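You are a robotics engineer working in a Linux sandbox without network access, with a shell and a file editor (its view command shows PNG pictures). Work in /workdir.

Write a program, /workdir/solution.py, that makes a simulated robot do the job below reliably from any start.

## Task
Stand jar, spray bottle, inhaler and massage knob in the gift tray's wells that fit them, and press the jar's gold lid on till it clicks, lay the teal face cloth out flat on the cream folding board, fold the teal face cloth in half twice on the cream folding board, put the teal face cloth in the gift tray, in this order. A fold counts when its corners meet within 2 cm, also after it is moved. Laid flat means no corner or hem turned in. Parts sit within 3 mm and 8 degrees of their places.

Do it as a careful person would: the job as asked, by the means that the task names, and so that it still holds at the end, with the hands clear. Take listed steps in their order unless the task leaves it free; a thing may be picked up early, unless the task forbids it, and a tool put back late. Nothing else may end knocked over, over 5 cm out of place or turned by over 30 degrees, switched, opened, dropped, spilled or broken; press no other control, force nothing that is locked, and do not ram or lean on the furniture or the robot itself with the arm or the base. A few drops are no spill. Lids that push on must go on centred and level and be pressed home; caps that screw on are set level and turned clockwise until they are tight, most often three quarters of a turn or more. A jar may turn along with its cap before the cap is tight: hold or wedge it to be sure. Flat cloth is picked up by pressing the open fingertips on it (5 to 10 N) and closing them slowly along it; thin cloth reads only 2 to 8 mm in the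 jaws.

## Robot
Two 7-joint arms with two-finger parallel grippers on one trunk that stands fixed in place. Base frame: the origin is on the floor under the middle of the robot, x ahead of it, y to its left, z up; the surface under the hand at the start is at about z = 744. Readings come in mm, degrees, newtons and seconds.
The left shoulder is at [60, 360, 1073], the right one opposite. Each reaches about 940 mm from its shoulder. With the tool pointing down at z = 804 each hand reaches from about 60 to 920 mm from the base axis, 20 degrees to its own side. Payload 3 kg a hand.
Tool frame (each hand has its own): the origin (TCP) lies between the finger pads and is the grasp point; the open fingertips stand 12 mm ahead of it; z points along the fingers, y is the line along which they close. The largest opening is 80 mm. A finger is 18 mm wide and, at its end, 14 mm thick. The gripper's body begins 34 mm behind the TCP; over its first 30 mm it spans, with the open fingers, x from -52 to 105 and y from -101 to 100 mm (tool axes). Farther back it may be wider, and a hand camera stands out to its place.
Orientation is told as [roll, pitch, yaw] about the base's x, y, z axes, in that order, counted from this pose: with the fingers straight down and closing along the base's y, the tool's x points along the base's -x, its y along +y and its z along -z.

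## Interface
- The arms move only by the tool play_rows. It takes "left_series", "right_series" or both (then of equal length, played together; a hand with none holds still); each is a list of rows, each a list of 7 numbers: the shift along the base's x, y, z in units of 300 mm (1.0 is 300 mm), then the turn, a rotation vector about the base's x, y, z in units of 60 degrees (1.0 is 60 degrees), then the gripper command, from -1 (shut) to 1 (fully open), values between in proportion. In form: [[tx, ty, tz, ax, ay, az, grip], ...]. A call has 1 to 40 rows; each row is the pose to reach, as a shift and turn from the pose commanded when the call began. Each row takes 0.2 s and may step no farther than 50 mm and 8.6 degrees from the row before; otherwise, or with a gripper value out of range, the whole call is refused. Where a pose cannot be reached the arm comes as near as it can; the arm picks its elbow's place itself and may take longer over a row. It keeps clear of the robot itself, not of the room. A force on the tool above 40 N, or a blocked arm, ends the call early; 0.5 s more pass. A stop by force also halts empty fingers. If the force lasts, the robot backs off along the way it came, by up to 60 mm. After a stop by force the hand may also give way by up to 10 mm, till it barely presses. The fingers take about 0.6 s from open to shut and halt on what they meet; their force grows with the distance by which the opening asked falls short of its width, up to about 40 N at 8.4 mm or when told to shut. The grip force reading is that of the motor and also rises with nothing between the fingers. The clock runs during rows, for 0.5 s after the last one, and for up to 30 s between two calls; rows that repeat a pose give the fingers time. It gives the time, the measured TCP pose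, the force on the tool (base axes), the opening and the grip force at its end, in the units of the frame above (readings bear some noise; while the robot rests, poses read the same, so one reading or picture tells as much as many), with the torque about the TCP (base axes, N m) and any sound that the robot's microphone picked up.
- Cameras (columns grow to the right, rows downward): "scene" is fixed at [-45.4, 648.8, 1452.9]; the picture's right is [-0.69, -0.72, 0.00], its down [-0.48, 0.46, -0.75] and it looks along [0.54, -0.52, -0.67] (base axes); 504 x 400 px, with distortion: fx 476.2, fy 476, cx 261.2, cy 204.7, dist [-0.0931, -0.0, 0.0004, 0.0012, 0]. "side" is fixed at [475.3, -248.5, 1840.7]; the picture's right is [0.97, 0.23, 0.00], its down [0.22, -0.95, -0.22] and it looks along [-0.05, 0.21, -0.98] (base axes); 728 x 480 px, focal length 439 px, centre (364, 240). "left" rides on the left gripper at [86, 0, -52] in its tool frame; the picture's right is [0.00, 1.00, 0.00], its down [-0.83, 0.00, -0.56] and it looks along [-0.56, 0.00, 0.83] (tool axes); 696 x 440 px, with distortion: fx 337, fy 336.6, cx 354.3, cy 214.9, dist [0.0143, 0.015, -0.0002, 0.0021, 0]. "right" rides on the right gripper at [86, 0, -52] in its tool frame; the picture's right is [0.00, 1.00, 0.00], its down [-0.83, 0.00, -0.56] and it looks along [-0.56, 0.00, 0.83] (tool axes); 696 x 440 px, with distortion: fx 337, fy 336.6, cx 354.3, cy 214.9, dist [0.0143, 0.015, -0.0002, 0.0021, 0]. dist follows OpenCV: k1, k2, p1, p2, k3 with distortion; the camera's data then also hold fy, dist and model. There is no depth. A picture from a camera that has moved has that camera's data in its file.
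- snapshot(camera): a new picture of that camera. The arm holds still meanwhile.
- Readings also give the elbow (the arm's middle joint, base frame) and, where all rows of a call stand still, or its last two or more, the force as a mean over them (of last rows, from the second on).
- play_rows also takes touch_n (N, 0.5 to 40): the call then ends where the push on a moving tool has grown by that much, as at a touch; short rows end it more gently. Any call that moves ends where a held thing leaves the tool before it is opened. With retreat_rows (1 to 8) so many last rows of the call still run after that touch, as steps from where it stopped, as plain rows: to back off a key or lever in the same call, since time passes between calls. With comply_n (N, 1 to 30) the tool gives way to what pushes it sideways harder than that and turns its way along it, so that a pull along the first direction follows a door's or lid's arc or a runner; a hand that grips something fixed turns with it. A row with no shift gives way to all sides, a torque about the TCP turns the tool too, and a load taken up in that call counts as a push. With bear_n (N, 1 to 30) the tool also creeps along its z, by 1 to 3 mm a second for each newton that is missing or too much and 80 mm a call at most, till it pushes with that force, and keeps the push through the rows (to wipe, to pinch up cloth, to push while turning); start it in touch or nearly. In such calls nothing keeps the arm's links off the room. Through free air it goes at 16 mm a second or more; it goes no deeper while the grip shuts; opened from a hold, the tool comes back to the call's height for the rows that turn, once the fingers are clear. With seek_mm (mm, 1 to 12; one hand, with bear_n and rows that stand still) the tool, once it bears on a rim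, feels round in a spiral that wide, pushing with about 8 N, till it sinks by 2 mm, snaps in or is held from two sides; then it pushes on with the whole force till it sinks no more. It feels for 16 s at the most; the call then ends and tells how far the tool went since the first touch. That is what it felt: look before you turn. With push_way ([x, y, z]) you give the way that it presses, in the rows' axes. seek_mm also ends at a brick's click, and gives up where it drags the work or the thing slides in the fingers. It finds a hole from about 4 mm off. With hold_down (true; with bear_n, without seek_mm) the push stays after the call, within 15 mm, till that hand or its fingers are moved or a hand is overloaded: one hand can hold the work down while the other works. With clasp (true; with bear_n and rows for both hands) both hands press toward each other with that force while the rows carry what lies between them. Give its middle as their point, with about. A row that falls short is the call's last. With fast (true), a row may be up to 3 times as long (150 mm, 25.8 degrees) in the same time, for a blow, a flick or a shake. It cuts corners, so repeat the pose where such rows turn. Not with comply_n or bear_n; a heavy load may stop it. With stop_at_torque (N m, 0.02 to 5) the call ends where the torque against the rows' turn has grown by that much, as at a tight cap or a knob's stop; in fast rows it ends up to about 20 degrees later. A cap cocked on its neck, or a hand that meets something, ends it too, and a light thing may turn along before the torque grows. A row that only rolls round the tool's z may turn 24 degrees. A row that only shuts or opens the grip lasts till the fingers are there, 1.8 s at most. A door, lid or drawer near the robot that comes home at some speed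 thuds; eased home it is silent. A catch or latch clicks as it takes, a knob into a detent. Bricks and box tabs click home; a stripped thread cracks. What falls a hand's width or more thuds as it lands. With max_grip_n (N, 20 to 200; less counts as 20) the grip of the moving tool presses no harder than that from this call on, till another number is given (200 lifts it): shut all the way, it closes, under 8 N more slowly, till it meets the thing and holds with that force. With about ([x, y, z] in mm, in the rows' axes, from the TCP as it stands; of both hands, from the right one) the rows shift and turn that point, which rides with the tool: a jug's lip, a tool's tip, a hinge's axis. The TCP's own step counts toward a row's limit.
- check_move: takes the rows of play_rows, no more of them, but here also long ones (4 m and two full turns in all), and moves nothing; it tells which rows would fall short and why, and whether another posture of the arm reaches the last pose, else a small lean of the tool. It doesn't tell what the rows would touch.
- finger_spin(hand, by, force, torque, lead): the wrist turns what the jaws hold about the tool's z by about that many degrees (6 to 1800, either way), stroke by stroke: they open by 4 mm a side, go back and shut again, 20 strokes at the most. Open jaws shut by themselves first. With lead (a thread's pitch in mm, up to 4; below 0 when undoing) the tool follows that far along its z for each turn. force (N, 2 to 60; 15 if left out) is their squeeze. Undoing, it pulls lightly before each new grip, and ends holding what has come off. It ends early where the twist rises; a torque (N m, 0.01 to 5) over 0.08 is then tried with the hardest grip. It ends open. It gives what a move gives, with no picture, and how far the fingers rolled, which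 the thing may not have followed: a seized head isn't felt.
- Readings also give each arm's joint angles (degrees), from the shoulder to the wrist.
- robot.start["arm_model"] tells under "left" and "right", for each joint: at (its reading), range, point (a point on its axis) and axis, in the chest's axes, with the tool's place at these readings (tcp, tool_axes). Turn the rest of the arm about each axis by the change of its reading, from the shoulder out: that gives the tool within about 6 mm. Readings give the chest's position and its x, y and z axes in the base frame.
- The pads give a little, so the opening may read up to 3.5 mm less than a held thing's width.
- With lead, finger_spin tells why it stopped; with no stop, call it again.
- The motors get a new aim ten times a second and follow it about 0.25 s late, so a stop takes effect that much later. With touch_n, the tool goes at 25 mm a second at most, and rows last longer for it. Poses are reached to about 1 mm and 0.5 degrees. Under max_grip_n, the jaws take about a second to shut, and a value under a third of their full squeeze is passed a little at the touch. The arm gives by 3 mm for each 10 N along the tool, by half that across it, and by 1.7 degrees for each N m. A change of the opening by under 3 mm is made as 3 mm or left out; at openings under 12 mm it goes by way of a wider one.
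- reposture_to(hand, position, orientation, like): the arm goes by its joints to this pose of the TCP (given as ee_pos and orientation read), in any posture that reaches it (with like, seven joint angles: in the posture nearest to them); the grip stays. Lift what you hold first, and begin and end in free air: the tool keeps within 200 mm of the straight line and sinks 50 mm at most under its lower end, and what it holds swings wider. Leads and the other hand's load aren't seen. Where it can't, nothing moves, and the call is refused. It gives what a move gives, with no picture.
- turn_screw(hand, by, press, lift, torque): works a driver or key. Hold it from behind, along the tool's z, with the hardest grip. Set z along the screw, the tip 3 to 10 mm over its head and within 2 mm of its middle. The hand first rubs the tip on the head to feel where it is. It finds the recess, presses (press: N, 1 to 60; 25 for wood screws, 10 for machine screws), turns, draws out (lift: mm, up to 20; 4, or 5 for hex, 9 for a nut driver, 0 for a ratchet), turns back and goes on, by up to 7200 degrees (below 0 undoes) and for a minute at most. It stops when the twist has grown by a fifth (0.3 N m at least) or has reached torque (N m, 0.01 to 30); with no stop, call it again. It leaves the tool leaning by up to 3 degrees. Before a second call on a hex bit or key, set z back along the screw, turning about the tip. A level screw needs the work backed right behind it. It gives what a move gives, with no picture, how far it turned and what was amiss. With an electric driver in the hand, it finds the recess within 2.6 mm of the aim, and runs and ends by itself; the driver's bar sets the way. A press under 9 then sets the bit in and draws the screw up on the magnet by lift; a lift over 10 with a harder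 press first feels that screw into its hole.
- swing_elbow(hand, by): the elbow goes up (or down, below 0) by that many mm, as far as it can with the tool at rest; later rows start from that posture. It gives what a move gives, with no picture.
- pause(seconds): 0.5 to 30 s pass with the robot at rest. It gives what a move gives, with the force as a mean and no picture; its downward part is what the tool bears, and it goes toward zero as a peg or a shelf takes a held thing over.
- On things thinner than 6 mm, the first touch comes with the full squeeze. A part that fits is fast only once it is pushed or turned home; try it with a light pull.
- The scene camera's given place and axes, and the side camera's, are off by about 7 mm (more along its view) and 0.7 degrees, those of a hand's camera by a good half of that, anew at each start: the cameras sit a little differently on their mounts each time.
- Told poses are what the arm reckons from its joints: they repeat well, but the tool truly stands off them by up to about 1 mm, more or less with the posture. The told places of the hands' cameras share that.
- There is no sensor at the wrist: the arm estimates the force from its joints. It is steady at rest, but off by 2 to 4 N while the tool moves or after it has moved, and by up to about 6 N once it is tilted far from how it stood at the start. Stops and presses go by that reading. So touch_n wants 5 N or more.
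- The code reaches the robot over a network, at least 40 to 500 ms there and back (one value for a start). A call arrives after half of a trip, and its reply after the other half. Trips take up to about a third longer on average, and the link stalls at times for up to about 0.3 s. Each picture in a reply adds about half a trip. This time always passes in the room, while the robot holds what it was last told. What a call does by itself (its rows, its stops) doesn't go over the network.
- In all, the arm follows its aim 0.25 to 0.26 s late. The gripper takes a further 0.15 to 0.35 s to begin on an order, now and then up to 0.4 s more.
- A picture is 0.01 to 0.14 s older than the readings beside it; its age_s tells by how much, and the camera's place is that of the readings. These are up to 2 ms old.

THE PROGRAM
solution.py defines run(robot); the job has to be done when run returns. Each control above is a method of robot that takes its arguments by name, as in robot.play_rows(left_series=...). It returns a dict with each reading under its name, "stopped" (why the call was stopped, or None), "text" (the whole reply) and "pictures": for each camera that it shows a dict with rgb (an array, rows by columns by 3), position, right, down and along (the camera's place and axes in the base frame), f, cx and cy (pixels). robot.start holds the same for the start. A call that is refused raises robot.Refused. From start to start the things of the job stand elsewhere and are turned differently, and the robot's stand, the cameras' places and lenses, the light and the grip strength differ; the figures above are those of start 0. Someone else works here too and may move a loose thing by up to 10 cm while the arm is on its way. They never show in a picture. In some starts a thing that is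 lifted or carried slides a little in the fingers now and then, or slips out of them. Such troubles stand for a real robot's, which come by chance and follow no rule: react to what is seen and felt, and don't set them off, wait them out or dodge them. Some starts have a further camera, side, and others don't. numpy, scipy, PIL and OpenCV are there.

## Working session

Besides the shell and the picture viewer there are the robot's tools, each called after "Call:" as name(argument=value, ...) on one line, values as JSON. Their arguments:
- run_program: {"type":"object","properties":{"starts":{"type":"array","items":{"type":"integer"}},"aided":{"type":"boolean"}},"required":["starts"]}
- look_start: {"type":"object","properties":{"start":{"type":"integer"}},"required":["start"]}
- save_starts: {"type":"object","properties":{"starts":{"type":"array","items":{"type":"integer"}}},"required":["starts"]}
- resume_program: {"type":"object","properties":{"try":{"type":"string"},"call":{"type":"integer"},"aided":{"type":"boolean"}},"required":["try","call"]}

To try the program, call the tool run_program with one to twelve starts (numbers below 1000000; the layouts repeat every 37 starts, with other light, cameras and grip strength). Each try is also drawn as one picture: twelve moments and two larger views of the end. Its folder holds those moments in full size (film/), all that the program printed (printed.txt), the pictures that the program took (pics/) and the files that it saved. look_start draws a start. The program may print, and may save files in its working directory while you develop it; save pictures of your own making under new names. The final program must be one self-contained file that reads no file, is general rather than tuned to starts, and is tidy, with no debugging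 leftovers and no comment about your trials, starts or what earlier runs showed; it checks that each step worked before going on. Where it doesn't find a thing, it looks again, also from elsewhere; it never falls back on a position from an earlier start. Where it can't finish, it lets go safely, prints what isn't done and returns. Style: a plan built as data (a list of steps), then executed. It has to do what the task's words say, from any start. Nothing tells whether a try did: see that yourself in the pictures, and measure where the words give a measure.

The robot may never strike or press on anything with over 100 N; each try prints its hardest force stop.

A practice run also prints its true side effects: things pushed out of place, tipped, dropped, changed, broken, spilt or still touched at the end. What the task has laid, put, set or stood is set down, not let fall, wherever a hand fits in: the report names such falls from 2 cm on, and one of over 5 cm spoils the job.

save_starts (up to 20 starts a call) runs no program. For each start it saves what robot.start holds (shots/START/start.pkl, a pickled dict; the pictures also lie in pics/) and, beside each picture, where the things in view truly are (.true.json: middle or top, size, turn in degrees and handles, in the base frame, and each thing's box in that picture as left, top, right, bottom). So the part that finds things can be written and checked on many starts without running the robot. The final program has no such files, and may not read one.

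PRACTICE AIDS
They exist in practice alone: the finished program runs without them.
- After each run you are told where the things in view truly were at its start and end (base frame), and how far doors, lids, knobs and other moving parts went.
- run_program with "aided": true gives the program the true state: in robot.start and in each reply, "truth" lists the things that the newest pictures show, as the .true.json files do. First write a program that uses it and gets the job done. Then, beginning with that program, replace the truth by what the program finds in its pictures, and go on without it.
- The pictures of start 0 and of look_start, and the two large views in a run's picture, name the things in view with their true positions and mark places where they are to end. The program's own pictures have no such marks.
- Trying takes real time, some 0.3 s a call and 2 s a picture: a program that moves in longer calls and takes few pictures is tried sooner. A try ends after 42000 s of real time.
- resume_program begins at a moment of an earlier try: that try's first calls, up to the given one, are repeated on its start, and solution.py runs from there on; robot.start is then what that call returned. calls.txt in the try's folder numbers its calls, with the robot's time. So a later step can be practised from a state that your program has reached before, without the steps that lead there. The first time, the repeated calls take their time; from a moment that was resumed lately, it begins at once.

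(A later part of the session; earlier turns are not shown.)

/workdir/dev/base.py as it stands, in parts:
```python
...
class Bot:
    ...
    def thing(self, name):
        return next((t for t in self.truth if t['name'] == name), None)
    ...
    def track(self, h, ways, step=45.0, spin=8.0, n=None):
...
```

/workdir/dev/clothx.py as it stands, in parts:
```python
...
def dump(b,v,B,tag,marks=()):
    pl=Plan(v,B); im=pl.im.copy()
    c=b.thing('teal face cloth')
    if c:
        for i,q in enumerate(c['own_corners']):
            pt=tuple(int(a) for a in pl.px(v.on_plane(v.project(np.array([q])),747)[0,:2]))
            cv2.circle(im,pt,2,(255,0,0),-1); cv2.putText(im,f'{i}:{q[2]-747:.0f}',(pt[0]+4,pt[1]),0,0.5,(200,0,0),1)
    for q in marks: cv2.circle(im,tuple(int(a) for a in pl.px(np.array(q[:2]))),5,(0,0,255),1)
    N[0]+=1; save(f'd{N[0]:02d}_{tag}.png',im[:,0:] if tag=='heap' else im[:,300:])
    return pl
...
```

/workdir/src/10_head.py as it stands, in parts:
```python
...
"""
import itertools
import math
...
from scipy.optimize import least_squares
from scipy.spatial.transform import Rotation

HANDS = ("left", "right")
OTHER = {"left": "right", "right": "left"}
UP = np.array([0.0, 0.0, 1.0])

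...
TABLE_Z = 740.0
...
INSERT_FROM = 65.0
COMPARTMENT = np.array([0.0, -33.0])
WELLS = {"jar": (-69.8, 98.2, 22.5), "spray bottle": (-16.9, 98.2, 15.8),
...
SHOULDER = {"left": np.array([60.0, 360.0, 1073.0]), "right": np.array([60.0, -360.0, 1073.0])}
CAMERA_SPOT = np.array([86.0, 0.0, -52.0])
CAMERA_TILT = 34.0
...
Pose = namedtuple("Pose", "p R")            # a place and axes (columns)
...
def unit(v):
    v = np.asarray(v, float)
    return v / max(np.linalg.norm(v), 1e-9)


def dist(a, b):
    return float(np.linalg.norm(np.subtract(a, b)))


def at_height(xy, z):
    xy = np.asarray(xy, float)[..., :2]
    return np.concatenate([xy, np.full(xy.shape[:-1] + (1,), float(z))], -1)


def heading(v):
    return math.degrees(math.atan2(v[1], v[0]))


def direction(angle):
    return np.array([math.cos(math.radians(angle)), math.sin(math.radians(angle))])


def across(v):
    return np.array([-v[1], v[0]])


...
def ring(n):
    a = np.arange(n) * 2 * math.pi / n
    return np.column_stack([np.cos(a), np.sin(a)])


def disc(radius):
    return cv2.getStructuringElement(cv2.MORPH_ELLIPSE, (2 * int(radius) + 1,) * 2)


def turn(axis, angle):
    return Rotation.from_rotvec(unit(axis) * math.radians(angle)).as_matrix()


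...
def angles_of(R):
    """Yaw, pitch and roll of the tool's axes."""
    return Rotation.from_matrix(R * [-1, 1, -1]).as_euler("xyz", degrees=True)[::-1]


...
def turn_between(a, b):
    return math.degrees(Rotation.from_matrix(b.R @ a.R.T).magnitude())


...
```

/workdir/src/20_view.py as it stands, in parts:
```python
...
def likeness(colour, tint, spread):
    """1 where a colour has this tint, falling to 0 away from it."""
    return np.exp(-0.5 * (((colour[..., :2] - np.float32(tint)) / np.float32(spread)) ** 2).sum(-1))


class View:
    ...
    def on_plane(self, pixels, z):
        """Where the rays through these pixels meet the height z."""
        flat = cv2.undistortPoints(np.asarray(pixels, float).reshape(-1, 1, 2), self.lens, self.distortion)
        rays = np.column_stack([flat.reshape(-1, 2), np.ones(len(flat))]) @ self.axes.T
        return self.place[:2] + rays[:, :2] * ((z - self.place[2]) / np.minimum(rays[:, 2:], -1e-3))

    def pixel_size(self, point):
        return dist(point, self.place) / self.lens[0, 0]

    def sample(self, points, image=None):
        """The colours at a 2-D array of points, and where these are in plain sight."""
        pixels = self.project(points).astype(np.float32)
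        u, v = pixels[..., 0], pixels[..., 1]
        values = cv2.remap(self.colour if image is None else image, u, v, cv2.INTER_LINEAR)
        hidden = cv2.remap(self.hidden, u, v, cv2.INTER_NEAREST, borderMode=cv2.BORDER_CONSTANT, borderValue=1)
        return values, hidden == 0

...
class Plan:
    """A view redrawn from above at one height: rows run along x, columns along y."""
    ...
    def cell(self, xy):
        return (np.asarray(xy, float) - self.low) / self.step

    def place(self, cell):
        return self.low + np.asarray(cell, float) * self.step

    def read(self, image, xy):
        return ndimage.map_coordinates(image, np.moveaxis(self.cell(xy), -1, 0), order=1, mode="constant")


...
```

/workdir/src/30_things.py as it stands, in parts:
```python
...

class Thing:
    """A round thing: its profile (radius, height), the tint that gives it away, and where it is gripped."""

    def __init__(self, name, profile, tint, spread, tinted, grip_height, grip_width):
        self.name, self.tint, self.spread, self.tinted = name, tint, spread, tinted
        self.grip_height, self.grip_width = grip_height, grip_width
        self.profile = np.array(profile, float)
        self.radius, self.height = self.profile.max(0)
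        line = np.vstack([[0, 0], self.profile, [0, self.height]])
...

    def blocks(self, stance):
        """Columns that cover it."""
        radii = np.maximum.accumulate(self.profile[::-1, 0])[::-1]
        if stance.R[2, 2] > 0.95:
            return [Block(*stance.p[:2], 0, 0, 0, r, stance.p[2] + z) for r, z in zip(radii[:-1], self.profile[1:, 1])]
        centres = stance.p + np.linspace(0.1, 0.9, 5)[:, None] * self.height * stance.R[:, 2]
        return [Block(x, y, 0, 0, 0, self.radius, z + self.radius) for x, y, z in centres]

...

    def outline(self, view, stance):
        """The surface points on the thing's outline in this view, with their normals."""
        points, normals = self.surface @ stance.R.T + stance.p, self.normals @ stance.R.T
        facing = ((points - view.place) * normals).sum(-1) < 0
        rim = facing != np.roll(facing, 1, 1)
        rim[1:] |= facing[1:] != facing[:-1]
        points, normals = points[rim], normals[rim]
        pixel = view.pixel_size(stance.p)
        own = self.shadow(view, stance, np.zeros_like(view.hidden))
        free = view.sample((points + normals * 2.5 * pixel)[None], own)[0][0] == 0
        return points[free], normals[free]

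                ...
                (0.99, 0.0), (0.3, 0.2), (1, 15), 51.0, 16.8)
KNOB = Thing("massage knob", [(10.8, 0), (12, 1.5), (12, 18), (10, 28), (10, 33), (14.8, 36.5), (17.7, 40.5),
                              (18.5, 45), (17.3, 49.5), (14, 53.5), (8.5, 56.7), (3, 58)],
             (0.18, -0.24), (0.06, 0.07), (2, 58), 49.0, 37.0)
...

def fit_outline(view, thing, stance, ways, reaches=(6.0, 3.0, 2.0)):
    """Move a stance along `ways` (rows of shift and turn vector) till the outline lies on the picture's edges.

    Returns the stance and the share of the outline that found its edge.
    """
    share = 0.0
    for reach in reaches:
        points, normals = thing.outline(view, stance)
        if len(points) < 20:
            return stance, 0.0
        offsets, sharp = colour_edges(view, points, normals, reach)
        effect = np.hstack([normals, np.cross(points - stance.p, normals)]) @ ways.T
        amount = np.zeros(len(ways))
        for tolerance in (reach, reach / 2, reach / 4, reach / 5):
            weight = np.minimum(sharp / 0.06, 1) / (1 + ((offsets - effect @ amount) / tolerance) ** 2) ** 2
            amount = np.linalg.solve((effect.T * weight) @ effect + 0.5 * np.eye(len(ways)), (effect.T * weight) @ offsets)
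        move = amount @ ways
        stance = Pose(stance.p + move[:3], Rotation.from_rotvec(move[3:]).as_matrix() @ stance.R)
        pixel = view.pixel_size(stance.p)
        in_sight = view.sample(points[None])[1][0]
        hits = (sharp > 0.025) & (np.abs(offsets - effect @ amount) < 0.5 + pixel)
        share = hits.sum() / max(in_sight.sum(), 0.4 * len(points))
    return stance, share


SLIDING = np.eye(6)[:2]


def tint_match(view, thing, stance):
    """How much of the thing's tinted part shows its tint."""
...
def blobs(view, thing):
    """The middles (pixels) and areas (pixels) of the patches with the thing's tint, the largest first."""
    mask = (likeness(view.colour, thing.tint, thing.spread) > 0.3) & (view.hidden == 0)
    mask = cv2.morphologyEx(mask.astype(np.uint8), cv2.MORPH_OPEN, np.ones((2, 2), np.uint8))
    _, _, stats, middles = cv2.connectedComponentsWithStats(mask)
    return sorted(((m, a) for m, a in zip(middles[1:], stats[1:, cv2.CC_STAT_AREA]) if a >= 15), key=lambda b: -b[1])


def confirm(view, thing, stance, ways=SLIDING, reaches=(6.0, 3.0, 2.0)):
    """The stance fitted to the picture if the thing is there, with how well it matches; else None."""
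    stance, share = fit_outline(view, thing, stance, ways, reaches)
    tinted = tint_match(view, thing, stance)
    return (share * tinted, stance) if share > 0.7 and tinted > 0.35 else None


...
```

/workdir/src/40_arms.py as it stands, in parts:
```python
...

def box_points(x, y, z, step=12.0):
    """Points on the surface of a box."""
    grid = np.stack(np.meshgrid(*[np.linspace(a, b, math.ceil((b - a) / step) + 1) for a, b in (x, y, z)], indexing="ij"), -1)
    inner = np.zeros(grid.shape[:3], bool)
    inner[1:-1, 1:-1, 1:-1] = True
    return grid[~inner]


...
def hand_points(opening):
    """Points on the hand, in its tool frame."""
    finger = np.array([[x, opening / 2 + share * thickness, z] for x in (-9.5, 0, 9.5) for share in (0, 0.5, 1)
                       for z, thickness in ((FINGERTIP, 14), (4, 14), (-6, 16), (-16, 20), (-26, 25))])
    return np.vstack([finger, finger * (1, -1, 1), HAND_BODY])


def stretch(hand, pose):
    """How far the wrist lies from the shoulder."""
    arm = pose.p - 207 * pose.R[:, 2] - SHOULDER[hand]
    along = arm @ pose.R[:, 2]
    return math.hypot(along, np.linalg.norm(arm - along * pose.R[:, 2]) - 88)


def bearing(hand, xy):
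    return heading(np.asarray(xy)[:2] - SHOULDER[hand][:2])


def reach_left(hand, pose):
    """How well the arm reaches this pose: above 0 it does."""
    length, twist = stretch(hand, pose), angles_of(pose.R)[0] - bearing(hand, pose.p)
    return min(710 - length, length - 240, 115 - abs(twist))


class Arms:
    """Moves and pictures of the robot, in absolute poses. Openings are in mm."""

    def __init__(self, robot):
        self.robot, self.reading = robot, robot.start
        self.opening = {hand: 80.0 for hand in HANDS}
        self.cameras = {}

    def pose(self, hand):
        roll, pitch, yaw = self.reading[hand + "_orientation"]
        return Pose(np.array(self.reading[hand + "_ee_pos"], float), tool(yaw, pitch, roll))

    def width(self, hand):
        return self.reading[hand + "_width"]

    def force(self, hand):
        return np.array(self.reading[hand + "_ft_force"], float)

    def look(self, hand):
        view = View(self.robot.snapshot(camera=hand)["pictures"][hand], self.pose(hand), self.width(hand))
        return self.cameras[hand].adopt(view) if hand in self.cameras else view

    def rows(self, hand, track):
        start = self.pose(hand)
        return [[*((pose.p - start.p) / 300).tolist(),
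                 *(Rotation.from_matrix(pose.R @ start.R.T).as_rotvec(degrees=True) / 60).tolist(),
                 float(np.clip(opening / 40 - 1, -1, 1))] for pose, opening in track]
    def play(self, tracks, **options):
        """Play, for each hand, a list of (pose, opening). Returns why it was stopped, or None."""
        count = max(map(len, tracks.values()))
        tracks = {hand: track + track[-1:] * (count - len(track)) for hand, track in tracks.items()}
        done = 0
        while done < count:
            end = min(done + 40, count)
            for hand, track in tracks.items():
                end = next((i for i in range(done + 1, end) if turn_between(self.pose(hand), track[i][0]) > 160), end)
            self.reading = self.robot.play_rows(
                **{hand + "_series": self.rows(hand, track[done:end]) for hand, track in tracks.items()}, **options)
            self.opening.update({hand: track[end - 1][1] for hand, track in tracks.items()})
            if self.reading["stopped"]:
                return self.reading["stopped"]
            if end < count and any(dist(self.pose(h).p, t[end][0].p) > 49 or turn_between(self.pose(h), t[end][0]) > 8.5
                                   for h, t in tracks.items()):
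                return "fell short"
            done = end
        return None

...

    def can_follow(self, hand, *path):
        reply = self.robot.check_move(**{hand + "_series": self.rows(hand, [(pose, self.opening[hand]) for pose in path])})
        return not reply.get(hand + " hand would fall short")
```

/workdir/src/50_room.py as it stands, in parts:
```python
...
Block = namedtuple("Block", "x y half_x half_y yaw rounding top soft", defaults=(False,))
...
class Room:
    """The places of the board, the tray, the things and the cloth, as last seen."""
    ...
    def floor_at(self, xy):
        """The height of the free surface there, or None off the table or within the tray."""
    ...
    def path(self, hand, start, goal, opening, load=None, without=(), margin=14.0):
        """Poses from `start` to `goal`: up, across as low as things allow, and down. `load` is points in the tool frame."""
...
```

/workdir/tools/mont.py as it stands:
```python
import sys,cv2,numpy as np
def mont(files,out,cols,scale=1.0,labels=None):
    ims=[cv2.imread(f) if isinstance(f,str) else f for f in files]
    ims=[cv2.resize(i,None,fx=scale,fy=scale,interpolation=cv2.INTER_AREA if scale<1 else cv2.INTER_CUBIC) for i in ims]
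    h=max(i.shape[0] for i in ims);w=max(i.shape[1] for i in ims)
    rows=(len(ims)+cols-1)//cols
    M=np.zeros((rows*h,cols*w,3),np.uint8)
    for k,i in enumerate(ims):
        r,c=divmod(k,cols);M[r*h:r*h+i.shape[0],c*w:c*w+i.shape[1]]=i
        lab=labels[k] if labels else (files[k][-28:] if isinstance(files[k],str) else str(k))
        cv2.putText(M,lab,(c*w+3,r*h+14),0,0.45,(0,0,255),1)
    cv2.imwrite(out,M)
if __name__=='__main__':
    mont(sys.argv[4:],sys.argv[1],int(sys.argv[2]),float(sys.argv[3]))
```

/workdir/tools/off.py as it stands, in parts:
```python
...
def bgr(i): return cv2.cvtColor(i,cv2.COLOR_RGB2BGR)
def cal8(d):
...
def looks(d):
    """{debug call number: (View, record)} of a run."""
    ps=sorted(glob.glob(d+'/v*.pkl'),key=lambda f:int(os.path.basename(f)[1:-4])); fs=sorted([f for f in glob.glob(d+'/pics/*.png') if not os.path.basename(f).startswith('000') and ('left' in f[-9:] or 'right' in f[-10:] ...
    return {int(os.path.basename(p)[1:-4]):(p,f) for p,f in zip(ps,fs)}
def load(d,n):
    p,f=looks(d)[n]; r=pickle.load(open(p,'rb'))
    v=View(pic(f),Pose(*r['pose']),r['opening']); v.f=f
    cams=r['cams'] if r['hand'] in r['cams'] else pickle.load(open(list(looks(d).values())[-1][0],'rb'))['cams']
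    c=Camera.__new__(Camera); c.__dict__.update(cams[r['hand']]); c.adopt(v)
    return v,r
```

Call:
resume_program(try="010_start17", call=31)

```text
start 17: the program ran to its end; ended at 53 s after 3 calls; force stops 0; side effects: none; picture: runs/012_start17/film.png
truly, at the start (base frame, mm): brown gift tray middle [669.0, -57.0, 755.0], turned -98.0 degrees; green balm jar middle [698.0, 664.0, 759.0], turned -86.0 degrees; sealed spray bottle middle [470.0, 490.0, 779.0], turned -151.0 degrees; white inhaler stick middle [749.0, 617.0, 773.0], turned 67.0 degrees; wooden massage knob middle [717.0, 734.0, 769.0], turned -78.0 degrees; gold lid middle [802.0, 700.0, 748.0], turned -11.0 degrees; teal face cloth middle [519.0, 653.0, 762.0], its own corners [[615.0, 704.0, 743.0], [548.0, 578.0, 743.0], [503.0, 628.0, 796.0], [538.0, 750.0, 751.0]], 24% lying open; cream folding board top [622.0, 275.0, 744.0], turned -90.0 degrees; gift tray top [636.0, -52.0, 744.0], turned -98.0 degrees; blue spray box middle [475.0, -285.0, 781.0], turned 0.0 degrees
truly, at the end (base frame, mm): brown gift tray middle [668.0, -57.0, 755.0], turned -98.0 degrees; green balm jar middle [775.0, -2.0, 763.0], turned -136.0 degrees; sealed spray bottle middle [470.0, 490.0, 779.0], turned -151.0 degrees; white inhaler stick middle [749.0, 617.0, 773.0], turned 67.0 degrees; wooden massage knob middle [717.0, 734.0, 769.0], turned -78.0 degrees; gold lid middle [802.0, 700.0, 748.0], turned -11.0 degrees; teal face cloth middle [519.0, 653.0, 762.0], its own corners [[615.0, 704.0, 743.0], [548.0, 578.0, 743.0], [503.0, 628.0, 796.0], [538.0, 750.0, 751.0]], 24% lying open; cream folding board top [622.0, 275.0, 744.0], turned -90.0 degrees; gift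 tray top [636.0, -52.0, 744.0], turned -98.0 degrees; red inhaler box middle [479.0, -489.0, 781.0], turned 0.0 degrees; yellow balm box middle [475.0, -421.0, 781.0], turned 0.0 degrees; purple roll-on box middle [479.0, -353.0, 781.0], turned 0.0 degrees; small brown order carton left bottom flap middle [423.0, -640.0, 748.0], turned to 0.0 degrees (shut 90.0, open 0.0); blue spray box middle [475.0, -285.0, 781.0], turned 0.0 degrees; small brown order carton front bottom flap middle [419.0, -665.0, 742.0], turned to 0.0 degrees (shut 90.0, open 0.0); open bottle of rub middle [335.0, 886.0, 771.0], turned 51.0 degrees
truly, parts that move: small brown order carton left bottom flap turns from 90 (shut) to 0 (open) degrees: 0 at the start, 0 to 0 on the way, 0 at the end; small brown order carton left wall turns from 90 (shut) to 0 (open) degrees: 2 at the start, 2 to 2 on the way, 2 at the end; small brown order carton front bottom flap turns from 90 (shut) to 0 (open) degrees: 0 at the start, 0 to 0 on the way, 0 at the end
```

```bash
cd /workdir; cut -c1-1100 runs/012_start17/log.txt
```

```text
clock: 51.6
left_ee_pos: [469.5, 489.6, 837.6]
left_orientation: [0.0, -31.8, 20.1]
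left_ft_force: [0.7, -0.9, -1.5]
left_ft_torque: [-0.03, -0.01, 0.08]
left_width: 36.1
left_gripper_force: 0.0
left_joint angles: [-2.3, 17.0, -15.1, 164.3, -3.7, -32.6, 8.2]
left_elbow: [228.1, 388.0, 1351.9]
right_ee_pos: [329.5, -480.5, 1098.9]
right_orientation: [0.0, -0.3, 0.4]
right_ft_force: [0.1, -0.7, -1.5]
right_ft_torque: [0.22, 0.02, -0.12]
right_width: 80.1
right_gripper_force: 0.1
right_joint angles: [-9.7, -50.2, -12.2, 156.4, -9.6, 73.2, -15.2]
right_elbow: [-132.0, -345.1, 1337.0]
left joints allow a turn about the tool's z of: [210.0, -120.0]
chest position: [0.1, 0.0, 1073.1]
chest axes: [[1.0, 0.0001, 0.0], [-0.0001, 1.0, 0.0002], [0.0, -0.0002, 1.0]]
left hand would fall short: row 1 (row 1: joint 6 at its end (1 is at the shoulder); short by 36.0 mm and 0.0 degrees; another posture of the arm reaches the last pose)
clock: 52.6
left_ee_pos: [469.2, 489.6, 833.1]
left_orientation: [-0.2, -31.6, 20.1]
left_ft_force: [0.1, 0.2, -1.2]
left_ft_torque: [-0.15, -0.05, 0.03]
left_width: 36.1
left_gripper_force: 0.0
left_joint angles: [-8.1, 17.8, -8.8, 164.0, -1.1, -33.2, 5.4]
left_elbow: [230.9, 397.2, 1349.0]
left hand out of reach, approached as far as the arm can: row 1 (row 1: joint 6 at its end (1 is at the shoulder); short by 7.0 mm and 0.0 degrees)
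right_ee_pos: [329.5, -480.4, 1099.0]
right_orientation: [0.0, -0.3, 0.4]
right_ft_force: [-0.3, 0.1, -1.6]
right_ft_torque: [0.01, 0.01, -0.1]
right_width: 80.1
right_gripper_force: 0.1
right_joint angles: [-9.7, -50.2, -12.2, 156.4, -9.6, 73.2, -15.1]
right_elbow: [-132.0, -345.1, 1337.0]
left joints allow a turn about the tool's z of: [220.0, -120.0]
chest position: [0.1, 0.0, 1073.1]
chest axes: [[1.0, 0.0, 0.0], [0.0, 1.0, 0.0001], [0.0, -0.0001, 1.0]]
{'stopped': None, 'clock': 52.6, 'left_ee_pos': [469.2, 489.6, 833.1], 'left_orientation': [-0.2, -31.6, 20.1], 'left_ft_force': [0.1, 0.2, -1.2], 'left_ft_torque': [-0.15, -0.05, 0.03], 'left_width': 36.1, 'left_gripper_force': 0.0, 'left_joint angles': [-8.1, 17.8, -8.8, 164.0, -1.1, -33.2, 5.4], 'left_elbow': [230.9, 397.2, 1349.0], 'left hand out of reach, approached as far as the arm can': 'row 1 (row 1: joint 6 at its end (1 is at the shoulder); short by 7.0 mm and 0.0 degrees)', 'right_ee_pos': [329.5, -480.4, 1099.0], 'right_orientation': [0.0, -0.3, 0.4], 'right_ft_force': [-0.3, 0.1, -1.6], 'right_ft_torque': [0.01, 0.01, -0.1], 'right_width': 80.1, 'right_gripper_force': 0.1, 'right_joint angles': [-9.7, -50.2, -12.2, 156.4, -9.6, 73.2, -15.1], 'right_elbow': [-132.0, -345.1, 1337.0], "left joints allow a turn about the tool's z of": [220.0, -120.0], 'chest position': [0.1, 0.0, 1073.1], 'chest axes': [[1.0, 0.0, 0.0], [0.0, 1.0, 0.0001], [0.0, -0.0001, 1.0]]}
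clock: 53.4
left_ee_pos: [470.8, 489.7, 828.0]
left_orientation: [0.0, -31.2, 20.0]
left_ft_force: [0.2, 0.3, -1.3]
left_ft_torque: [-0.09, -0.03, 0.08]
left_width: 36.1
left_gripper_force: 0.1
left_joint angles: [-7.9, 18.8, -8.9, 163.4, -0.9, -33.1, 5.4]
left_elbow: [235.0, 397.0, 1346.2]
left hand out of reach, approached as far as the arm can: row 1 (row 1: joint 6 at its end (1 is at the shoulder); short by 15.0 mm and 1.0 degrees)
right_ee_pos: [329.6, -480.3, 1099.0]
right_orientation: [0.0, -0.3, 0.4]
right_ft_force: [0.4, 0.4, -1.5]
right_ft_torque: [-0.02, 0.09, -0.12]
right_width: 80.1
right_gripper_force: 0.1
right_joint angles: [-9.7, -50.2, -12.2, 156.4, -9.6, 73.2, -15.1]
right_elbow: [-132.0, -345.1, 1337.0]
left joints allow a turn about the tool's z of: [220.0, -120.0]
chest position: [0.2, 0.1, 1073.1]
chest axes: [[1.0, 0.0, -0.0001], [0.0, 1.0, 0.0], [0.0001, 0.0, 1.0]]
```

```bash
cd /workdir; python3 - <<'E'
import sys; sys.path.insert(0,'tools')
from off import *
ims=[]
for d,n in (('runs/010_start0',15),('runs/010_start8',15),('runs/010_start1',15),('runs/010_start28',15),('runs/010_start17',15),('runs/010_start34',15)):
    L=looks(d); n=sorted(L)[6]
    v,r=load(d,n); T={t['name']:t for t in r['truth']}; c=np.array(T['teal face cloth']['centre'][:2])
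    pl=Plan(v,c-(110,170),c+(130,170),746,0.75)
    im=v.sample(at_height(pl.grid,746),v.rgb)[0]
    im=bgr(im).copy()
    for q in T['teal face cloth']['own_corners']: cv2.circle(im,tuple(int(a) for a in pl.cell(q[:2])[::-1]),2,(0,0,255),-1)
    for k in range(0,340,20): cv2.line(im,(int(k/0.75),0),(int(k/0.75),6),(0,0,0),1)
    ims.append(im[::-1,::-1].copy())
    m=pl.colour[...,0]<-0.4; print(d,n,np.percentile(pl.colour[m],[2,50,98],axis=0).ravel())
mont(ims,'scratch/m.png',3,1.0)
E
```

```text
runs/010_start0 15 [-1.03  0.   -1.51 -0.95  0.08 -0.58 -0.48  0.1  -0.44]
runs/010_start8 15 [-1.01  0.06 -1.14 -0.97  0.08 -0.68 -0.53  0.1  -0.54]
runs/010_start1 15 [-1.03  0.06 -1.16 -0.96  0.09 -0.77 -0.5   0.1  -0.58]
runs/010_start28 15 [-1.15  0.01 -2.35 -0.95  0.07 -0.75 -0.46  0.1  -0.45]
runs/010_start17 15 [-1.22  0.01 -2.16 -0.96  0.09 -0.79 -0.49  0.1  -0.6 ]
runs/010_start34 15 [-1.04  0.05 -1.14 -0.95  0.08 -0.77 -0.56  0.1  -0.56]
```

View /workdir/scratch/m.png

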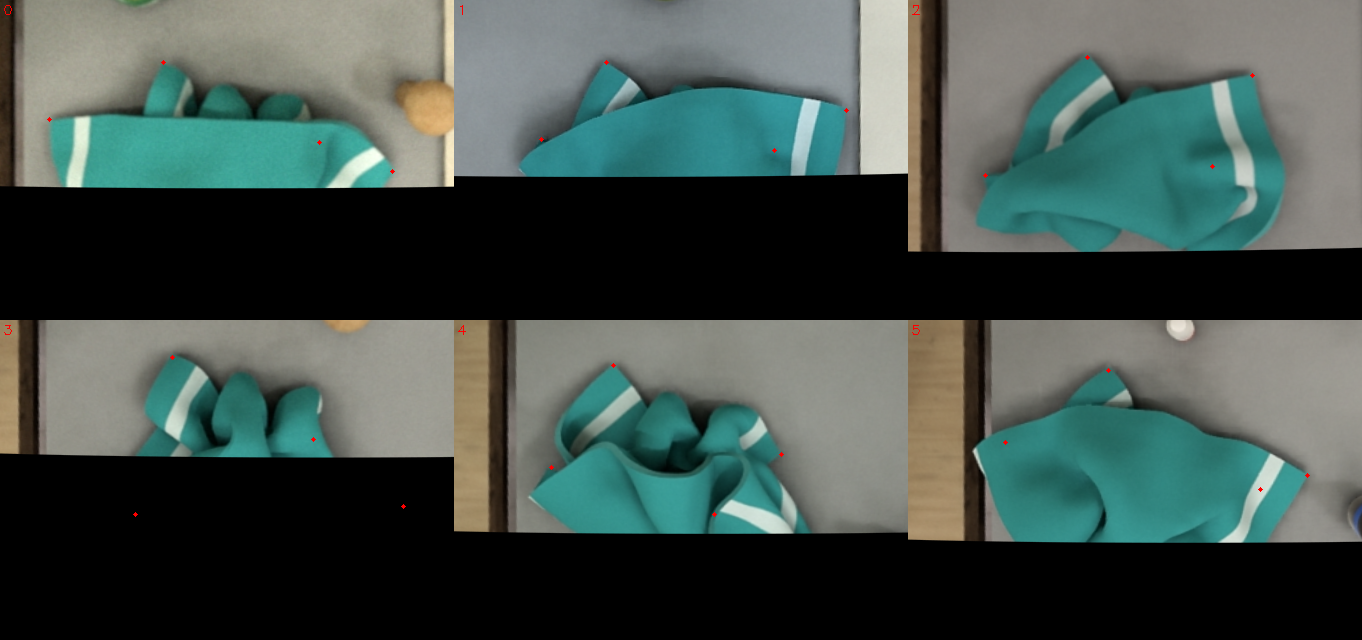

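```bash
cd /workdir; python3 - <<'E'
import re
def sub(f,a,b):
    s=open(f).read(); assert s.count(a)==1,(f,a,s.count(a)); open(f,'w').write(s.replace(a,b))
f='src/40_arms.py'
s=open(f).read()
a=s.index('def stretch'); b=s.index('class Arms')
s=s[:a]+'''def bearing(hand, xy):
    return heading(np.asarray(xy)[:2] - SHOULDER[hand][:2])


def stretch(hand, pose):
    """How far the wrist lies from the shoulder."""
    arm = pose.p - WRIST_BACK * pose.R[:, 2] - SHOULDER[hand]
    along = arm @ pose.R[:, 2]
    return math.hypot(along, np.linalg.norm(arm - along * pose.R[:, 2]) - WRIST_OFFSET)


def wrist_bend(hand, pose):
    """How far the tool points below the line of the forearm, with the elbow up, and how far aside."""
    ahead = direction(bearing(hand, pose.p))
    lean = math.atan2(pose.R[:2, 2] @ ahead, -pose.R[2, 2])
    out = dist(pose.p[:2], SHOULDER[hand][:2]) - WRIST_BACK * math.sin(lean) - WRIST_OFFSET * math.cos(lean)
    up = pose.p[2] - SHOULDER[hand][2] - WRIST_BACK * pose.R[2, 2] - WRIST_OFFSET * math.sin(lean)
    length = math.hypot(out, up)
    corner = math.acos(np.clip((FOREARM ** 2 + length ** 2 - UPPER_ARM ** 2) / (2 * FOREARM * length), -1, 1))
    return math.degrees(math.atan2(up, out) - corner - lean) + 78, math.degrees(math.asin(pose.R[:2, 2] @ across(ahead)))


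def reach_left(hand, pose):
    """How well the arm reaches this pose: above 0 it does."""
    length, (bend, aside) = stretch(hand, pose), wrist_bend(hand, pose)
    twist = (angles_of(pose.R)[0] - bearing(hand, pose.p)) * SIDE[hand]
    return min(710 - length, length - 200, 115 - twist, twist + 190, 2 * (bend + max(28, abs(aside) - 12)), 2 * (170 - bend))


def hands_apart(poses, opening):
    """The gap between the two hands at these poses."""
    left, right = (poses[hand].p + hand_points(opening) @ poses[hand].R.T for hand in HANDS)
    return cKDTree(left).query(right)[0].min()


'''+s[b:]
s=s.replace('''            if end < count and any(dist(self.pose(h).p, t[end][0].p) > 49 or turn_between(self.pose(h), t[end][0]) > 8.5
                                   for h, t in tracks.items()):
                return "fell short"
''','''            for hand, track in tracks.items():
                here, aim, ahead = self.pose(hand), track[end - 1][0], track[min(end, count - 1)][0]
                short = any(key.startswith(hand + " hand out of reach") for key in self.reading)
                if short and (dist(here.p, aim.p) > 3 or turn_between(here, aim) > 2):
                    return FELL_SHORT
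                if end < count and (dist(here.p, ahead.p) > 49 or turn_between(here, ahead) > 8.5):
                    return FELL_SHORT
''')
s=s.replace('''def box_points''','''FELL_SHORT = "the arm fell short"


def box_points''',1).replace("arms\n\nFELL","arms\n\nFELL")
s=s[:s.index('\n    def can_follow')]
open(f,'w').write(s)
f='src/10_head.py'
sub(f,'from scipy.spatial.transform','from scipy.spatial import cKDTree\nfrom scipy.spatial.transform')
sub(f,'UP = np.array','SIDE = {"left": 1, "right": -1}\nUP = np.array')
sub(f,'CAMERA_SPOT =','UPPER_ARM, FOREARM, WRIST_OFFSET, WRIST_BACK = 326.6, 392.8, 88.0, 207.0\nCAMERA_SPOT =')
sub(f,'COMPARTMENT = np.array([0.0, -33.0])','COMPARTMENT, COMPARTMENT_HALF = np.array([0.0, -33.0]), np.array([98.0, 97.0])')
f='src/30_things.py'
sub(f,'''[(10.8, 0), (12, 1.5), (12, 18), (10, 28), (10, 33), (14.8, 36.5), (17.7, 40.5),
                              (18.5, 45), (17.3, 49.5), (14, 53.5), (8.5, 56.7), (3, 58)]''','''[(11.3, 0), (12, 1.5), (12, 19), (9.9, 25), (9.4, 33.5), (15.3, 39.3), (18.3, 42.3),
                              (18.6, 46), (17.2, 50), (14.4, 54), (8.8, 57), (3, 58)]''')
sub(f,'''        points, normals = points[rim], normals[rim]
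''','''        rim &= points[..., 2] > lowest
        points, normals = points[rim], normals[rim]
''')
sub(f,'''def outline(self, view, stance):
        """The surface points on the thing's outline in this view, with their normals."""''','''def outline(self, view, stance, lowest):
        """The surface points on the thing's outline in this view, above a height, with their normals."""''')
sub(f,'def fit_outline(view, thing, stance, ways, reaches=(6.0, 3.0, 2.0)):','def fit_outline(view, thing, stance, ways, reaches=(6.0, 3.0, 2.0), lowest=0.0):')
sub(f,'thing.outline(view, stance)','thing.outline(view, stance, lowest)')
sub(f,'< 0.5 + pixel)','< 0.8 + pixel)')
s=open(f).read()
s=s.replace('''SLIDING = np.eye(6)[:2]
''','''SLIDING = np.eye(6)[:2]
SWIVELLING = np.vstack([SLIDING, [0, 0, 0, 0, 0, 0.03]])
''')
s=s.replace('''    def blocks(self, stance):''','''    def lying(self, xy, floor, yaw):
        """Its stance on its side, with the foot's middle over xy and the top pointing that way."""
        upper = self.profile[self.profile[:, 1] > self.height / 2]
        foot, (head, length) = self.profile[1, 0], upper[upper[:, 0].argmax()]
        slope = math.degrees(math.atan2(max(head - foot, 0), length))
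        return Pose(at_height(xy, floor + foot), turn(UP, yaw) @ turn((0, 1, 0), 90 - slope))

    def blocks(self, stance):''')
s=s.replace("        if stance.R[2, 2] > 0.95:","        if stands(stance):")
s=s.replace('''class Thing:''','''def stands(stance):
    return stance.R[2, 2] > 0.95


class Thing:''')
s=s.rstrip('\n')+'''


def find_lying(view, thing, floor_at):
    """Where the thing lies on its side in this view, or None."""
    found = []
    for middle, area in blobs(view, thing)[:6]:
        xy = view.on_plane(middle, TABLE_Z + thing.radius)[0]
        floor = floor_at(xy)
        if floor is None or area * view.pixel_size(at_height(xy, floor)) ** 2 > 3 * thing.radius * thing.height:
            continue
        xy = view.on_plane(middle, floor + thing.profile[1, 0])[0]
        for yaw in range(0, 360, 15):
            stance = thing.lying(xy - np.mean(thing.tinted) * direction(yaw), floor, yaw)
            if tint_match(view, thing, stance) > 0.3:
                found.append(confirm(view, thing, stance, SWIVELLING, (7.0, 4.0, 2.0)))
    return max(filter(None, found), key=lambda f: f[0], default=(0, None))[1]
'''
open(f,'w').write(s)
E
cat > src/35_cloth.py <<'E'


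# ---------------------------------------------------------------- the cloth

CLOTH_SIDE = 280.0
CLOTH_Z = 748.0
STRIPE = (18.0, 30.0)       # from the striped hem
TEAL = (-0.96, 0.08), (0.36, 0.22)

Corner = namedtuple("Corner", "tip hems")       # the directions of the striped hem and of the plain one
Pinch = namedtuple("Pinch", "edge inward")      # a point of the outline, and the direction into the cloth


def corner_pattern(hems, step):
    """Weights that add up to 1 on a free corner with these hems, in a map of 1 for teal and -1 for the rest."""
    half = round(48 / step)
    offsets = np.stack(np.meshgrid(*[np.arange(-half, half + 1) * step] * 2, indexing="ij"), -1)
    along, inward = np.moveaxis(offsets @ hems.T, -1, 0)
    near = (along > 3) & (along < 24)
    parts = ((1, near & (inward > 2.5) & (inward < STRIPE[0] - 3)),
             (-1, near & (inward > STRIPE[0] + 3) & (inward < STRIPE[1] - 3)),
             (1, near & (inward > STRIPE[1] + 3) & (inward < STRIPE[1] + 9)),
             (-1, (along > -8) & (along < -2.5) & (inward > -6) & (inward < 24)),
             (-1, (inward > -8) & (inward < -2.5) & (along > -6) & (along < 24)))
    return sum(sign * part / part.sum() for sign, part in parts).astype(np.float32) / len(parts)


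class Cloth:
    """The cloth as a picture shows it from above."""

    def __init__(self, plan, teal, shape):
        self.plan, self.shape = plan, shape
        self.signs = np.where(plan.seen, np.where(teal, 1, -1), 0).astype(np.float32)
        contour = max(cv2.findContours(shape.astype(np.uint8), cv2.RETR_EXTERNAL, cv2.CHAIN_APPROX_NONE)[0], key=len)
        self.outline = ndimage.gaussian_filter1d(plan.place(contour[:, 0, ::-1]), 1.5, axis=0, mode="wrap")
        self.area = shape.sum() * plan.step ** 2
        self.middle = plan.grid[shape].mean(0)
        self.whole = not (ndimage.binary_dilation(shape, iterations=4) & ~plan.seen).any()

    @functools.cached_property
    def corners(self):
        """The corners that lie free, known by their right angle and the end of a stripe."""
        rows, columns = (slice(max(c.min() - 35, 0), c.max() + 35) for c in np.nonzero(self.shape))
        shapes = [np.array([direction(a), side * across(direction(a))]) for a in range(0, 360, 5) for side in (-1, 1)]
        scores = np.array([cv2.filter2D(self.signs[rows, columns], -1, corner_pattern(hems, self.plan.step),
                                        borderType=cv2.BORDER_CONSTANT) for hems in shapes])
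        found = []
        for _ in range(6):
            best, row, column = np.unravel_index(scores.argmax(), scores.shape)
            if scores[best, row, column] < 0.8:
                break
            top, left = max(row - 12, 0), max(column - 12, 0)
            window = scores[:, top:row + 13, left:column + 13]
            alike, down, right = np.nonzero(window > scores[best, row, column] - 0.02)
            tip = self.plan.place([rows.start + top + down.mean(), columns.start + left + right.mean()])
            found.append(Corner(tip, np.array([unit(hem) for hem in np.mean([shapes[k] for k in alike], 0)])))
            window[:] = 0
        return found

    def covers(self, points):
        return self.plan.read(self.shape.astype(np.float32), points) > 0.5

    def pinch_near(self, xy):
        """The pinch at the point of the outline that is nearest to xy."""
        edge = self.outline[np.linalg.norm(self.outline - xy, axis=1).argmin()]
        around = edge + 25 * ring(36)
        return Pinch(edge, unit((around[self.covers(around)] - edge).sum(0)))

    def bulges(self):
        """Pinches where the outline juts out, the sharpest first."""
        filled = self.covers(self.outline[:, None] + 30 * ring(36)).mean(1) - np.linalg.norm(self.outline - self.middle, axis=1) / 1500
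        peaks = np.nonzero(filled == ndimage.minimum_filter1d(filled, 45, mode="wrap"))[0]
        return [self.pinch_near(self.outline[k]) for k in sorted(peaks, key=lambda k: filled[k])]

    def hem_run(self, corner, hem):
        """How far one of a corner's hems runs on in the open, about straight."""
        for length in range(30, 140, 5):
            point = corner.tip + length * corner.hems[hem]
            pinch = self.pinch_near(point)
            if dist(pinch.edge, point) > 3 + 0.1 * length or pinch.inward @ corner.hems[1 - hem] < 0.85:
                break
        return length

    def box(self, ahead):
        """The corners of the smallest rectangle round the cloth: near right, far right, far left, near left."""
        points = cv2.boxPoints(cv2.minAreaRect(self.outline.astype(np.float32))).astype(float)
        along = max((unit(b - a) for a, b in zip(points, np.roll(points, 1, 0))), key=lambda side: side @ ahead)
        return np.array([max(points, key=lambda p: p @ (x * along + y * across(along))) for x, y in ((-1, -1), (1, -1), (1, 1), (-1, 1))])

    def square(self):
        """The tips of the four corners, ordered as those of the box, if the cloth lies flat; else None."""
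        if len(self.corners) != 4:
            return None
        tips = np.array([min((corner.tip for corner in self.corners), key=lambda tip: dist(tip, p)) for p in self.box((1, 0))])
        sides = np.linalg.norm(tips - np.roll(tips, 1, 0), axis=1)
        diagonals = np.linalg.norm(tips[:2] - tips[2:], axis=1) / math.sqrt(2)
        inside = tips + 12 * np.array([unit(tips.mean(0) - tip) for tip in tips])
        filled = self.covers(np.linspace(inside, np.roll(inside, 1, 0), 40)).all()
        return tips if filled and min(*sides, *diagonals) > CLOTH_SIDE - 10 else None

    def blocks(self):
        """Columns as high as the cloth may be heaped."""
        depth = ndimage.distance_transform_edt(self.shape)[::20, ::20] * self.plan.step
        return [Block(*xy, 0, 0, 0, 20, TABLE_Z + min(25 + 1.3 * d, 80), True)
                for xy, d in zip(self.plan.grid[::20, ::20][depth > 6], depth[depth > 6])]


def sight_cloth(view, low, high, z=CLOTH_Z):
    """The largest patch of the cloth that the view shows between these bounds, or None."""
    plan = Plan(view, low, high, z, 1.5)
    teal = ndimage.binary_opening((likeness(plan.colour, *TEAL) > 0.3) & plan.seen, iterations=1)
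    labels, count = ndimage.label(ndimage.binary_fill_holes(cv2.morphologyEx(teal.astype(np.uint8), cv2.MORPH_CLOSE, disc(8))))
    areas = np.bincount(labels.ravel(), minlength=2)[1:] * plan.step ** 2
    return Cloth(plan, teal, labels == areas.argmax() + 1) if areas.max() > 2500 else None
E
sed -i 's/^import itertools/import functools\nimport itertools/' src/10_head.py
cat > scratch/t21.py <<'E'
import sys; sys.path.insert(0,'tools')
from off import *
def draw(v,cl,truth=None,half=(190,260),c=None):
    c=cl.middle if c is None else c
    pl=Plan(v,c-half,c+half,748,1.0); im=bgr(v.sample(at_height(pl.grid,748),v.rgb)[0]).copy()
    P=lambda q: tuple(int(round(a)) for a in pl.cell(q[:2])[::-1])
    cv2.polylines(im,[np.array([P(q) for q in cl.outline])],True,(0,255,255),1)
    for k in cl.corners:
        cv2.line(im,P(k.tip),P(k.tip+30*k.hems[0]),(0,0,255),2); cv2.line(im,P(k.tip),P(k.tip+30*k.hems[1]),(255,0,0),2)
    for b in cl.bulges()[:2]: cv2.line(im,P(b.edge),P(b.edge+15*b.inward),(255,0,255),1)
    im=im[::-1,::-1].copy()
    for i,q in enumerate(truth or []):
        x,y=P(q); pt=(im.shape[1]-1-x,im.shape[0]-1-y); cv2.circle(im,pt,2,(0,0,0),-1); cv2.putText(im,f'{i}:{q[2]-747:.0f}',(pt[0]+4,pt[1]-4),0,0.4,(0,0,0),1)
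    return im
if __name__=='__main__':
    ims=[]
    for d in sorted(glob.glob('runs/008_*'))+[]:
        vs,T,Bs=cal8(d); B=Bs['left']; r=Room(B)
        best=None
        for c,tag,v in vs:
            cl=sight_cloth(v,r.low-60,r.high+60)
            if cl and cl.whole and (best is None or dist(v.place[:2],cl.middle)<best[0]): best=(dist(v.place[:2],cl.middle),v,cl)
        if best:
            t=time.time(); n=len(best[2].corners); print(d,best[0],n,time.time()-t)
            ims.append(draw(best[1],best[2],None,(140,190)))
    mont(ims,'scratch/m.png',4,0.85)
E
python3 scratch/t21.py
```

```text
runs/008_start1 186.82486139908505 5 0.45427608489990234
runs/008_start11 198.290728898835 2 0.42417192459106445
runs/008_start26 304.846198653383 3 0.4167623519897461
runs/008_start28 50.94234773394649 6 0.5890073776245117
runs/008_start5 190.5055600415268 5 0.507725715637207
runs/008_start8 99.17299020034767 4 0.4053072929382324
```

View /workdir/scratch/m.png

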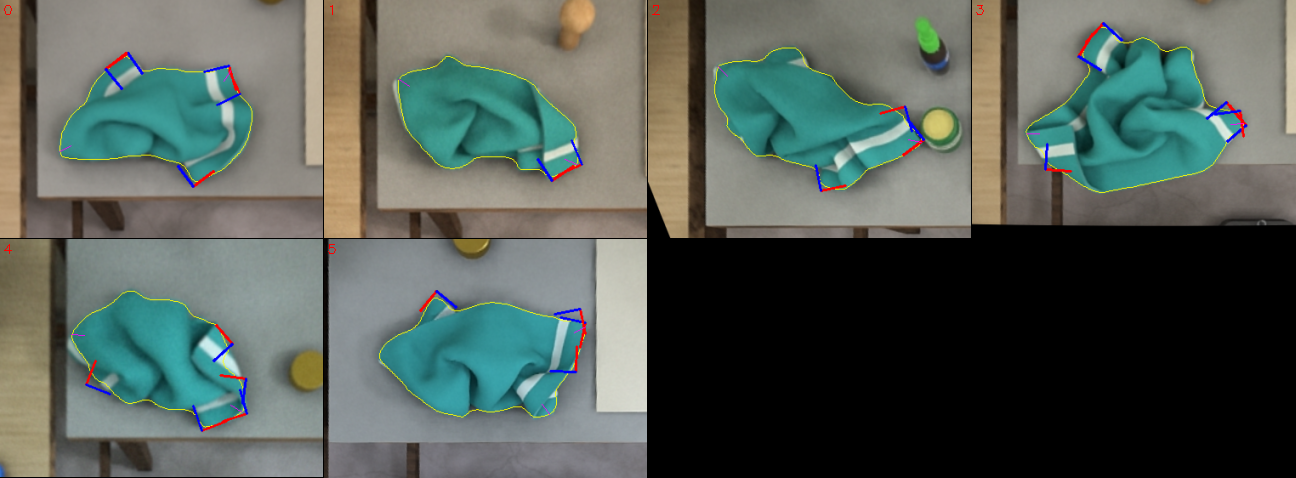

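```bash
cd /workdir; python3 - <<'E'
f='src/35_cloth.py'
s=open(f).read()
a=s.index('def corner_pattern'); b=s.index('class Cloth')
s=s[:a]+'''def corner_parts(hems, step):
    """The patches round a corner with these hems, as weights: two of teal, one of the stripe, two beside the cloth."""
    half = round(48 / step)
    offsets = np.stack(np.meshgrid(*[np.arange(-half, half + 1) * step] * 2, indexing="ij"), -1)
    along, inward = np.moveaxis(offsets @ hems.T, -1, 0)
    near = (along > 3) & (along < 24)
    parts = (near & (inward > 3) & (inward < STRIPE[0] - 3), near & (inward > STRIPE[1] + 3) & (inward < STRIPE[1] + 9),
             near & (inward > STRIPE[0] + 3) & (inward < STRIPE[1] - 3),
             (along > -8) & (along < -2.5) & (inward > -6) & (inward < 32),
             (inward > -8) & (inward < -2.5) & (along > -6) & (along < 24))
    return [np.float32(part / part.sum()) for part in parts]


'''+s[b:]
s=s.replace('''        self.plan, self.shape = plan, shape
        self.signs = np.where(plan.seen, np.where(teal, 1, -1), 0).astype(np.float32)
''','''        self.plan, self.teal, self.shape = plan, teal, shape
''')
a=s.index('        scores = np.array([cv2'); b=s.index('        found = []')
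s=s[:a]+'''        beside = self.plan.seen & ~self.shape
        maps = [np.float32(m[rows, columns]) for m in (self.teal, self.teal, self.shape & ~self.teal, beside, beside)]
        scores = np.array([np.prod([cv2.filter2D(m, -1, part, borderType=cv2.BORDER_CONSTANT)
                                    for m, part in zip(maps, corner_parts(hems, self.plan.step))], 0) for hems in shapes])
'''+s[b:]
s=s.replace('range(0, 360, 5)','range(0, 360, 6)').replace('column] < 0.8','column] < 0.6').replace('- 0.02)','- 0.04)')
s=s.replace('''            window[:] = 0''','''            self.__dict__.setdefault('sc', []).append(scores[best, row, column]) #DBG
            window[:] = 0''')
open(f,'w').write(s)
s=open('scratch/t21.py').read()
s=s.replace("print(d,best[0],n,time.time()-t)","tc=np.array(T['teal face cloth']['own_corners']) if isinstance(T,dict) else np.array([t for t in T if t['name']=='teal face cloth'][0]['own_corners']); print(d,n,round(time.time()-t,1),[(round(float(s),2),round(min(dist(k.tip,q[:2]) for q in tc))) for s,k in zip(getattr(best[2],'sc',[]),best[2].corners)])").replace("best[2],None,","best[2],list(tc),")
open('scratch/t21.py','w').write(s)
E
python3 scratch/t21.py
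```

```text
runs/008_start1 3 1.6 [(1.0, 3), (1.0, 1), (0.68, 74)]
runs/008_start11 1 1.3 [(1.0, 45)]
runs/008_start26 2 1.4 [(0.99, 1), (0.62, 47)]
runs/008_start28 4 1.4 [(1.0, 1), (1.0, 6), (0.76, 64), (0.62, 27)]
runs/008_start5 3 1.3 [(0.89, 73), (0.82, 82), (0.77, 23)]
runs/008_start8 2 1.1 [(1.0, 3), (0.66, 7)]
```

```bash
cd /workdir; grep -h "inhand\|^depth\|^jar\|^well False" runs/010_start*/log.txt | cut -c1-130; grep -h "lid press\|lid touch" runs/010_start*/log.txt | cut -c1-50; grep -h snap runs/010_start*/log.txt | grep '^#' | cut -c1-220
```

```text
inhand jar [18.5 -0.  41.5] [18.3 -0.  43.1] [ 0.1 -1. ] 0.9615384615384616
depth [ 0.1 -0.2 -0.2]
inhand spray bottle [ 8.4 -0.4 53.2] [ 8.4 -0.3 53.4] [ 0.3 -0.2] 0.6709558823529411
depth [ 0.4 -0.2 -0.5]
inhand inhaler [ 9.7  0.5 52.1] [ 8.6  1.1 52.6] [-0.4  0.7] 0.8983050847457628
depth [-0.2 -0.1 -0.2]
inhand massage knob [-0.   0.9 48.4] [ 1.1  1.1 47.7] [ 0.2 -2.1] 0.9402985074626866
depth [-0.4 -0.5 -0.8]
jar [ 0.3 -0.6  0. ] 0.7664233576642335
inhand jar [-0.2 -0.2 42.7] [-0.7  0.2 43. ] [0.2 0.2] 0.9101123595505618
depth [ 0.6 -0.2 -0.3]
inhand spray bottle [ 1.6 -0.3 52.9] [ 0.9 -0.1 51.5] [0.4 0.8] 0.6274509803921569
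depth [ 0.2  0.5 -0.3]
inhand inhaler [-0.  -0.7 51.1] [ 0.1 -0.5 50.7] [-0.3  0.1] 1.0
depth [-0.5 -0.4 -0.4]
inhand jar [ 7.5 -0.2 44. ] [ 6.3 -0.4 44.9] [ 0.7 -0.1] 0.9456521739130435
depth [ 0.7 -0.2 -0.2]
inhand jar [22.9  0.1 39.2] [24.5 -0.2 40.7] [-0.2 -0.7] 0.923728813559322
depth [0.6 0.1 1.6]
inhand spray bottle [ 0.6  0.2 52.4] [-0.1  0.4 52.8] [-0.2  1.1] 0.6589958158995816
depth [1.  0.2 0.3]
inhand inhaler [-0.5  0.6 51.2] [ 0.6  1.1 50.9] [ 0.4 -0.4] 0.9439252336448598
depth [ 0.7  0.1 -0.5]
inhand massage knob [ 0.5  0.5 49.2] [ 2.8  0.4 48.5] [ 2.1 -1.7] 0.9541984732824428
depth [ 0.9 -0.3 -0. ]
jar [-1.3 -0.7  0. ] 0.7697841726618705
inhand jar [-0.2 -0.3 43.9] [-0.3  0.4 44.2] [-0.  -0.1] 0.9666666666666667
depth [ 0.1  0.7 -0. ]
inhand spray bottle [ 9.4 -0.7 52.6] [ 9.8 -0.4 52.7] [ 1.2 -0.1] 0.6754385964912281
depth [0.6 0.1 0.1]
inhand jar [13.4 -0.3 42.7] [13.3 -0.1 42.6] [ 0.4 -0.6] 0.96875
depth [-0.3 -0.3  0.3]
inhand spray bottle [35.9  0.1 41.9] [35.5 -0.2 41.7] [0.1 0.6] 0.8579335793357933
depth [ 0.  -0.   0.2]
inhand inhaler [-0.7 -0.1 51.2] [-0.   0.3 51.2] [-0.6  0.4] 0.7064220183486238
depth [ 0.3 -0.6  0.1]
inhand massage knob [21.8 -0.1 46. ] [22.9  0.5 44.5] [ 0.7 -3.3] 0.9572192513368984
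depth [ 0.3 -0.9 -0.1]
jar [ 0.8 -0.1  0. ] 0.7883211678832117
lid touch [ 0.6 -0.5 36.6] clock: 119.8
lid press 15 [ 0.3 -1.3 29.2] clock: 122.0
lid press 30 [ 1.5 -3.5 28.1] clock: 124.2
lid touch [-0.1  0.8 30.7] clock: 216.3
lid press 15 [ 1.2 -0.6 30.2] clock: 218.6
lid press 30 [ 2.5 -2.5 17.1] clock: 220.9
lid touch [-0.4 -0.1 31.6] clock: 161.1
lid press 15 [ 1.1 -0.6 30.8] clock: 163.3
lid press 30 [ 1.9 -2.4 24.8] clock: 165.5
#78 [122.0 +8s] 8 {'bear_n': 15, 'push_way': [0, 0, -1]} L [436.3, -385.3, 794.1] [0.1, -18.4, -59.9] w42.8 g39.9 F[-3.1, 4.9, 14.1]  ('heard', 'snap')
#125 [220.9 +10s] 8 {'bear_n': 30, 'push_way': [0, 0, -1]} L [684.4, -217.1, 783.2] [0.3, -25.9, -50.3] w44.1 g22.3 F[-4.6, 7.7, 29.0]  ('heard', 'snap')
#104 [165.5 +13s] 8 {'bear_n': 30, 'push_way': [0, 0, -1]} L [703.1, -156.6, 789.9] [0.4, -19.1, -60.2] w43.4 g40.3 F[-7.9, 3.5, 29.7]  ('heard', 'snap')
```

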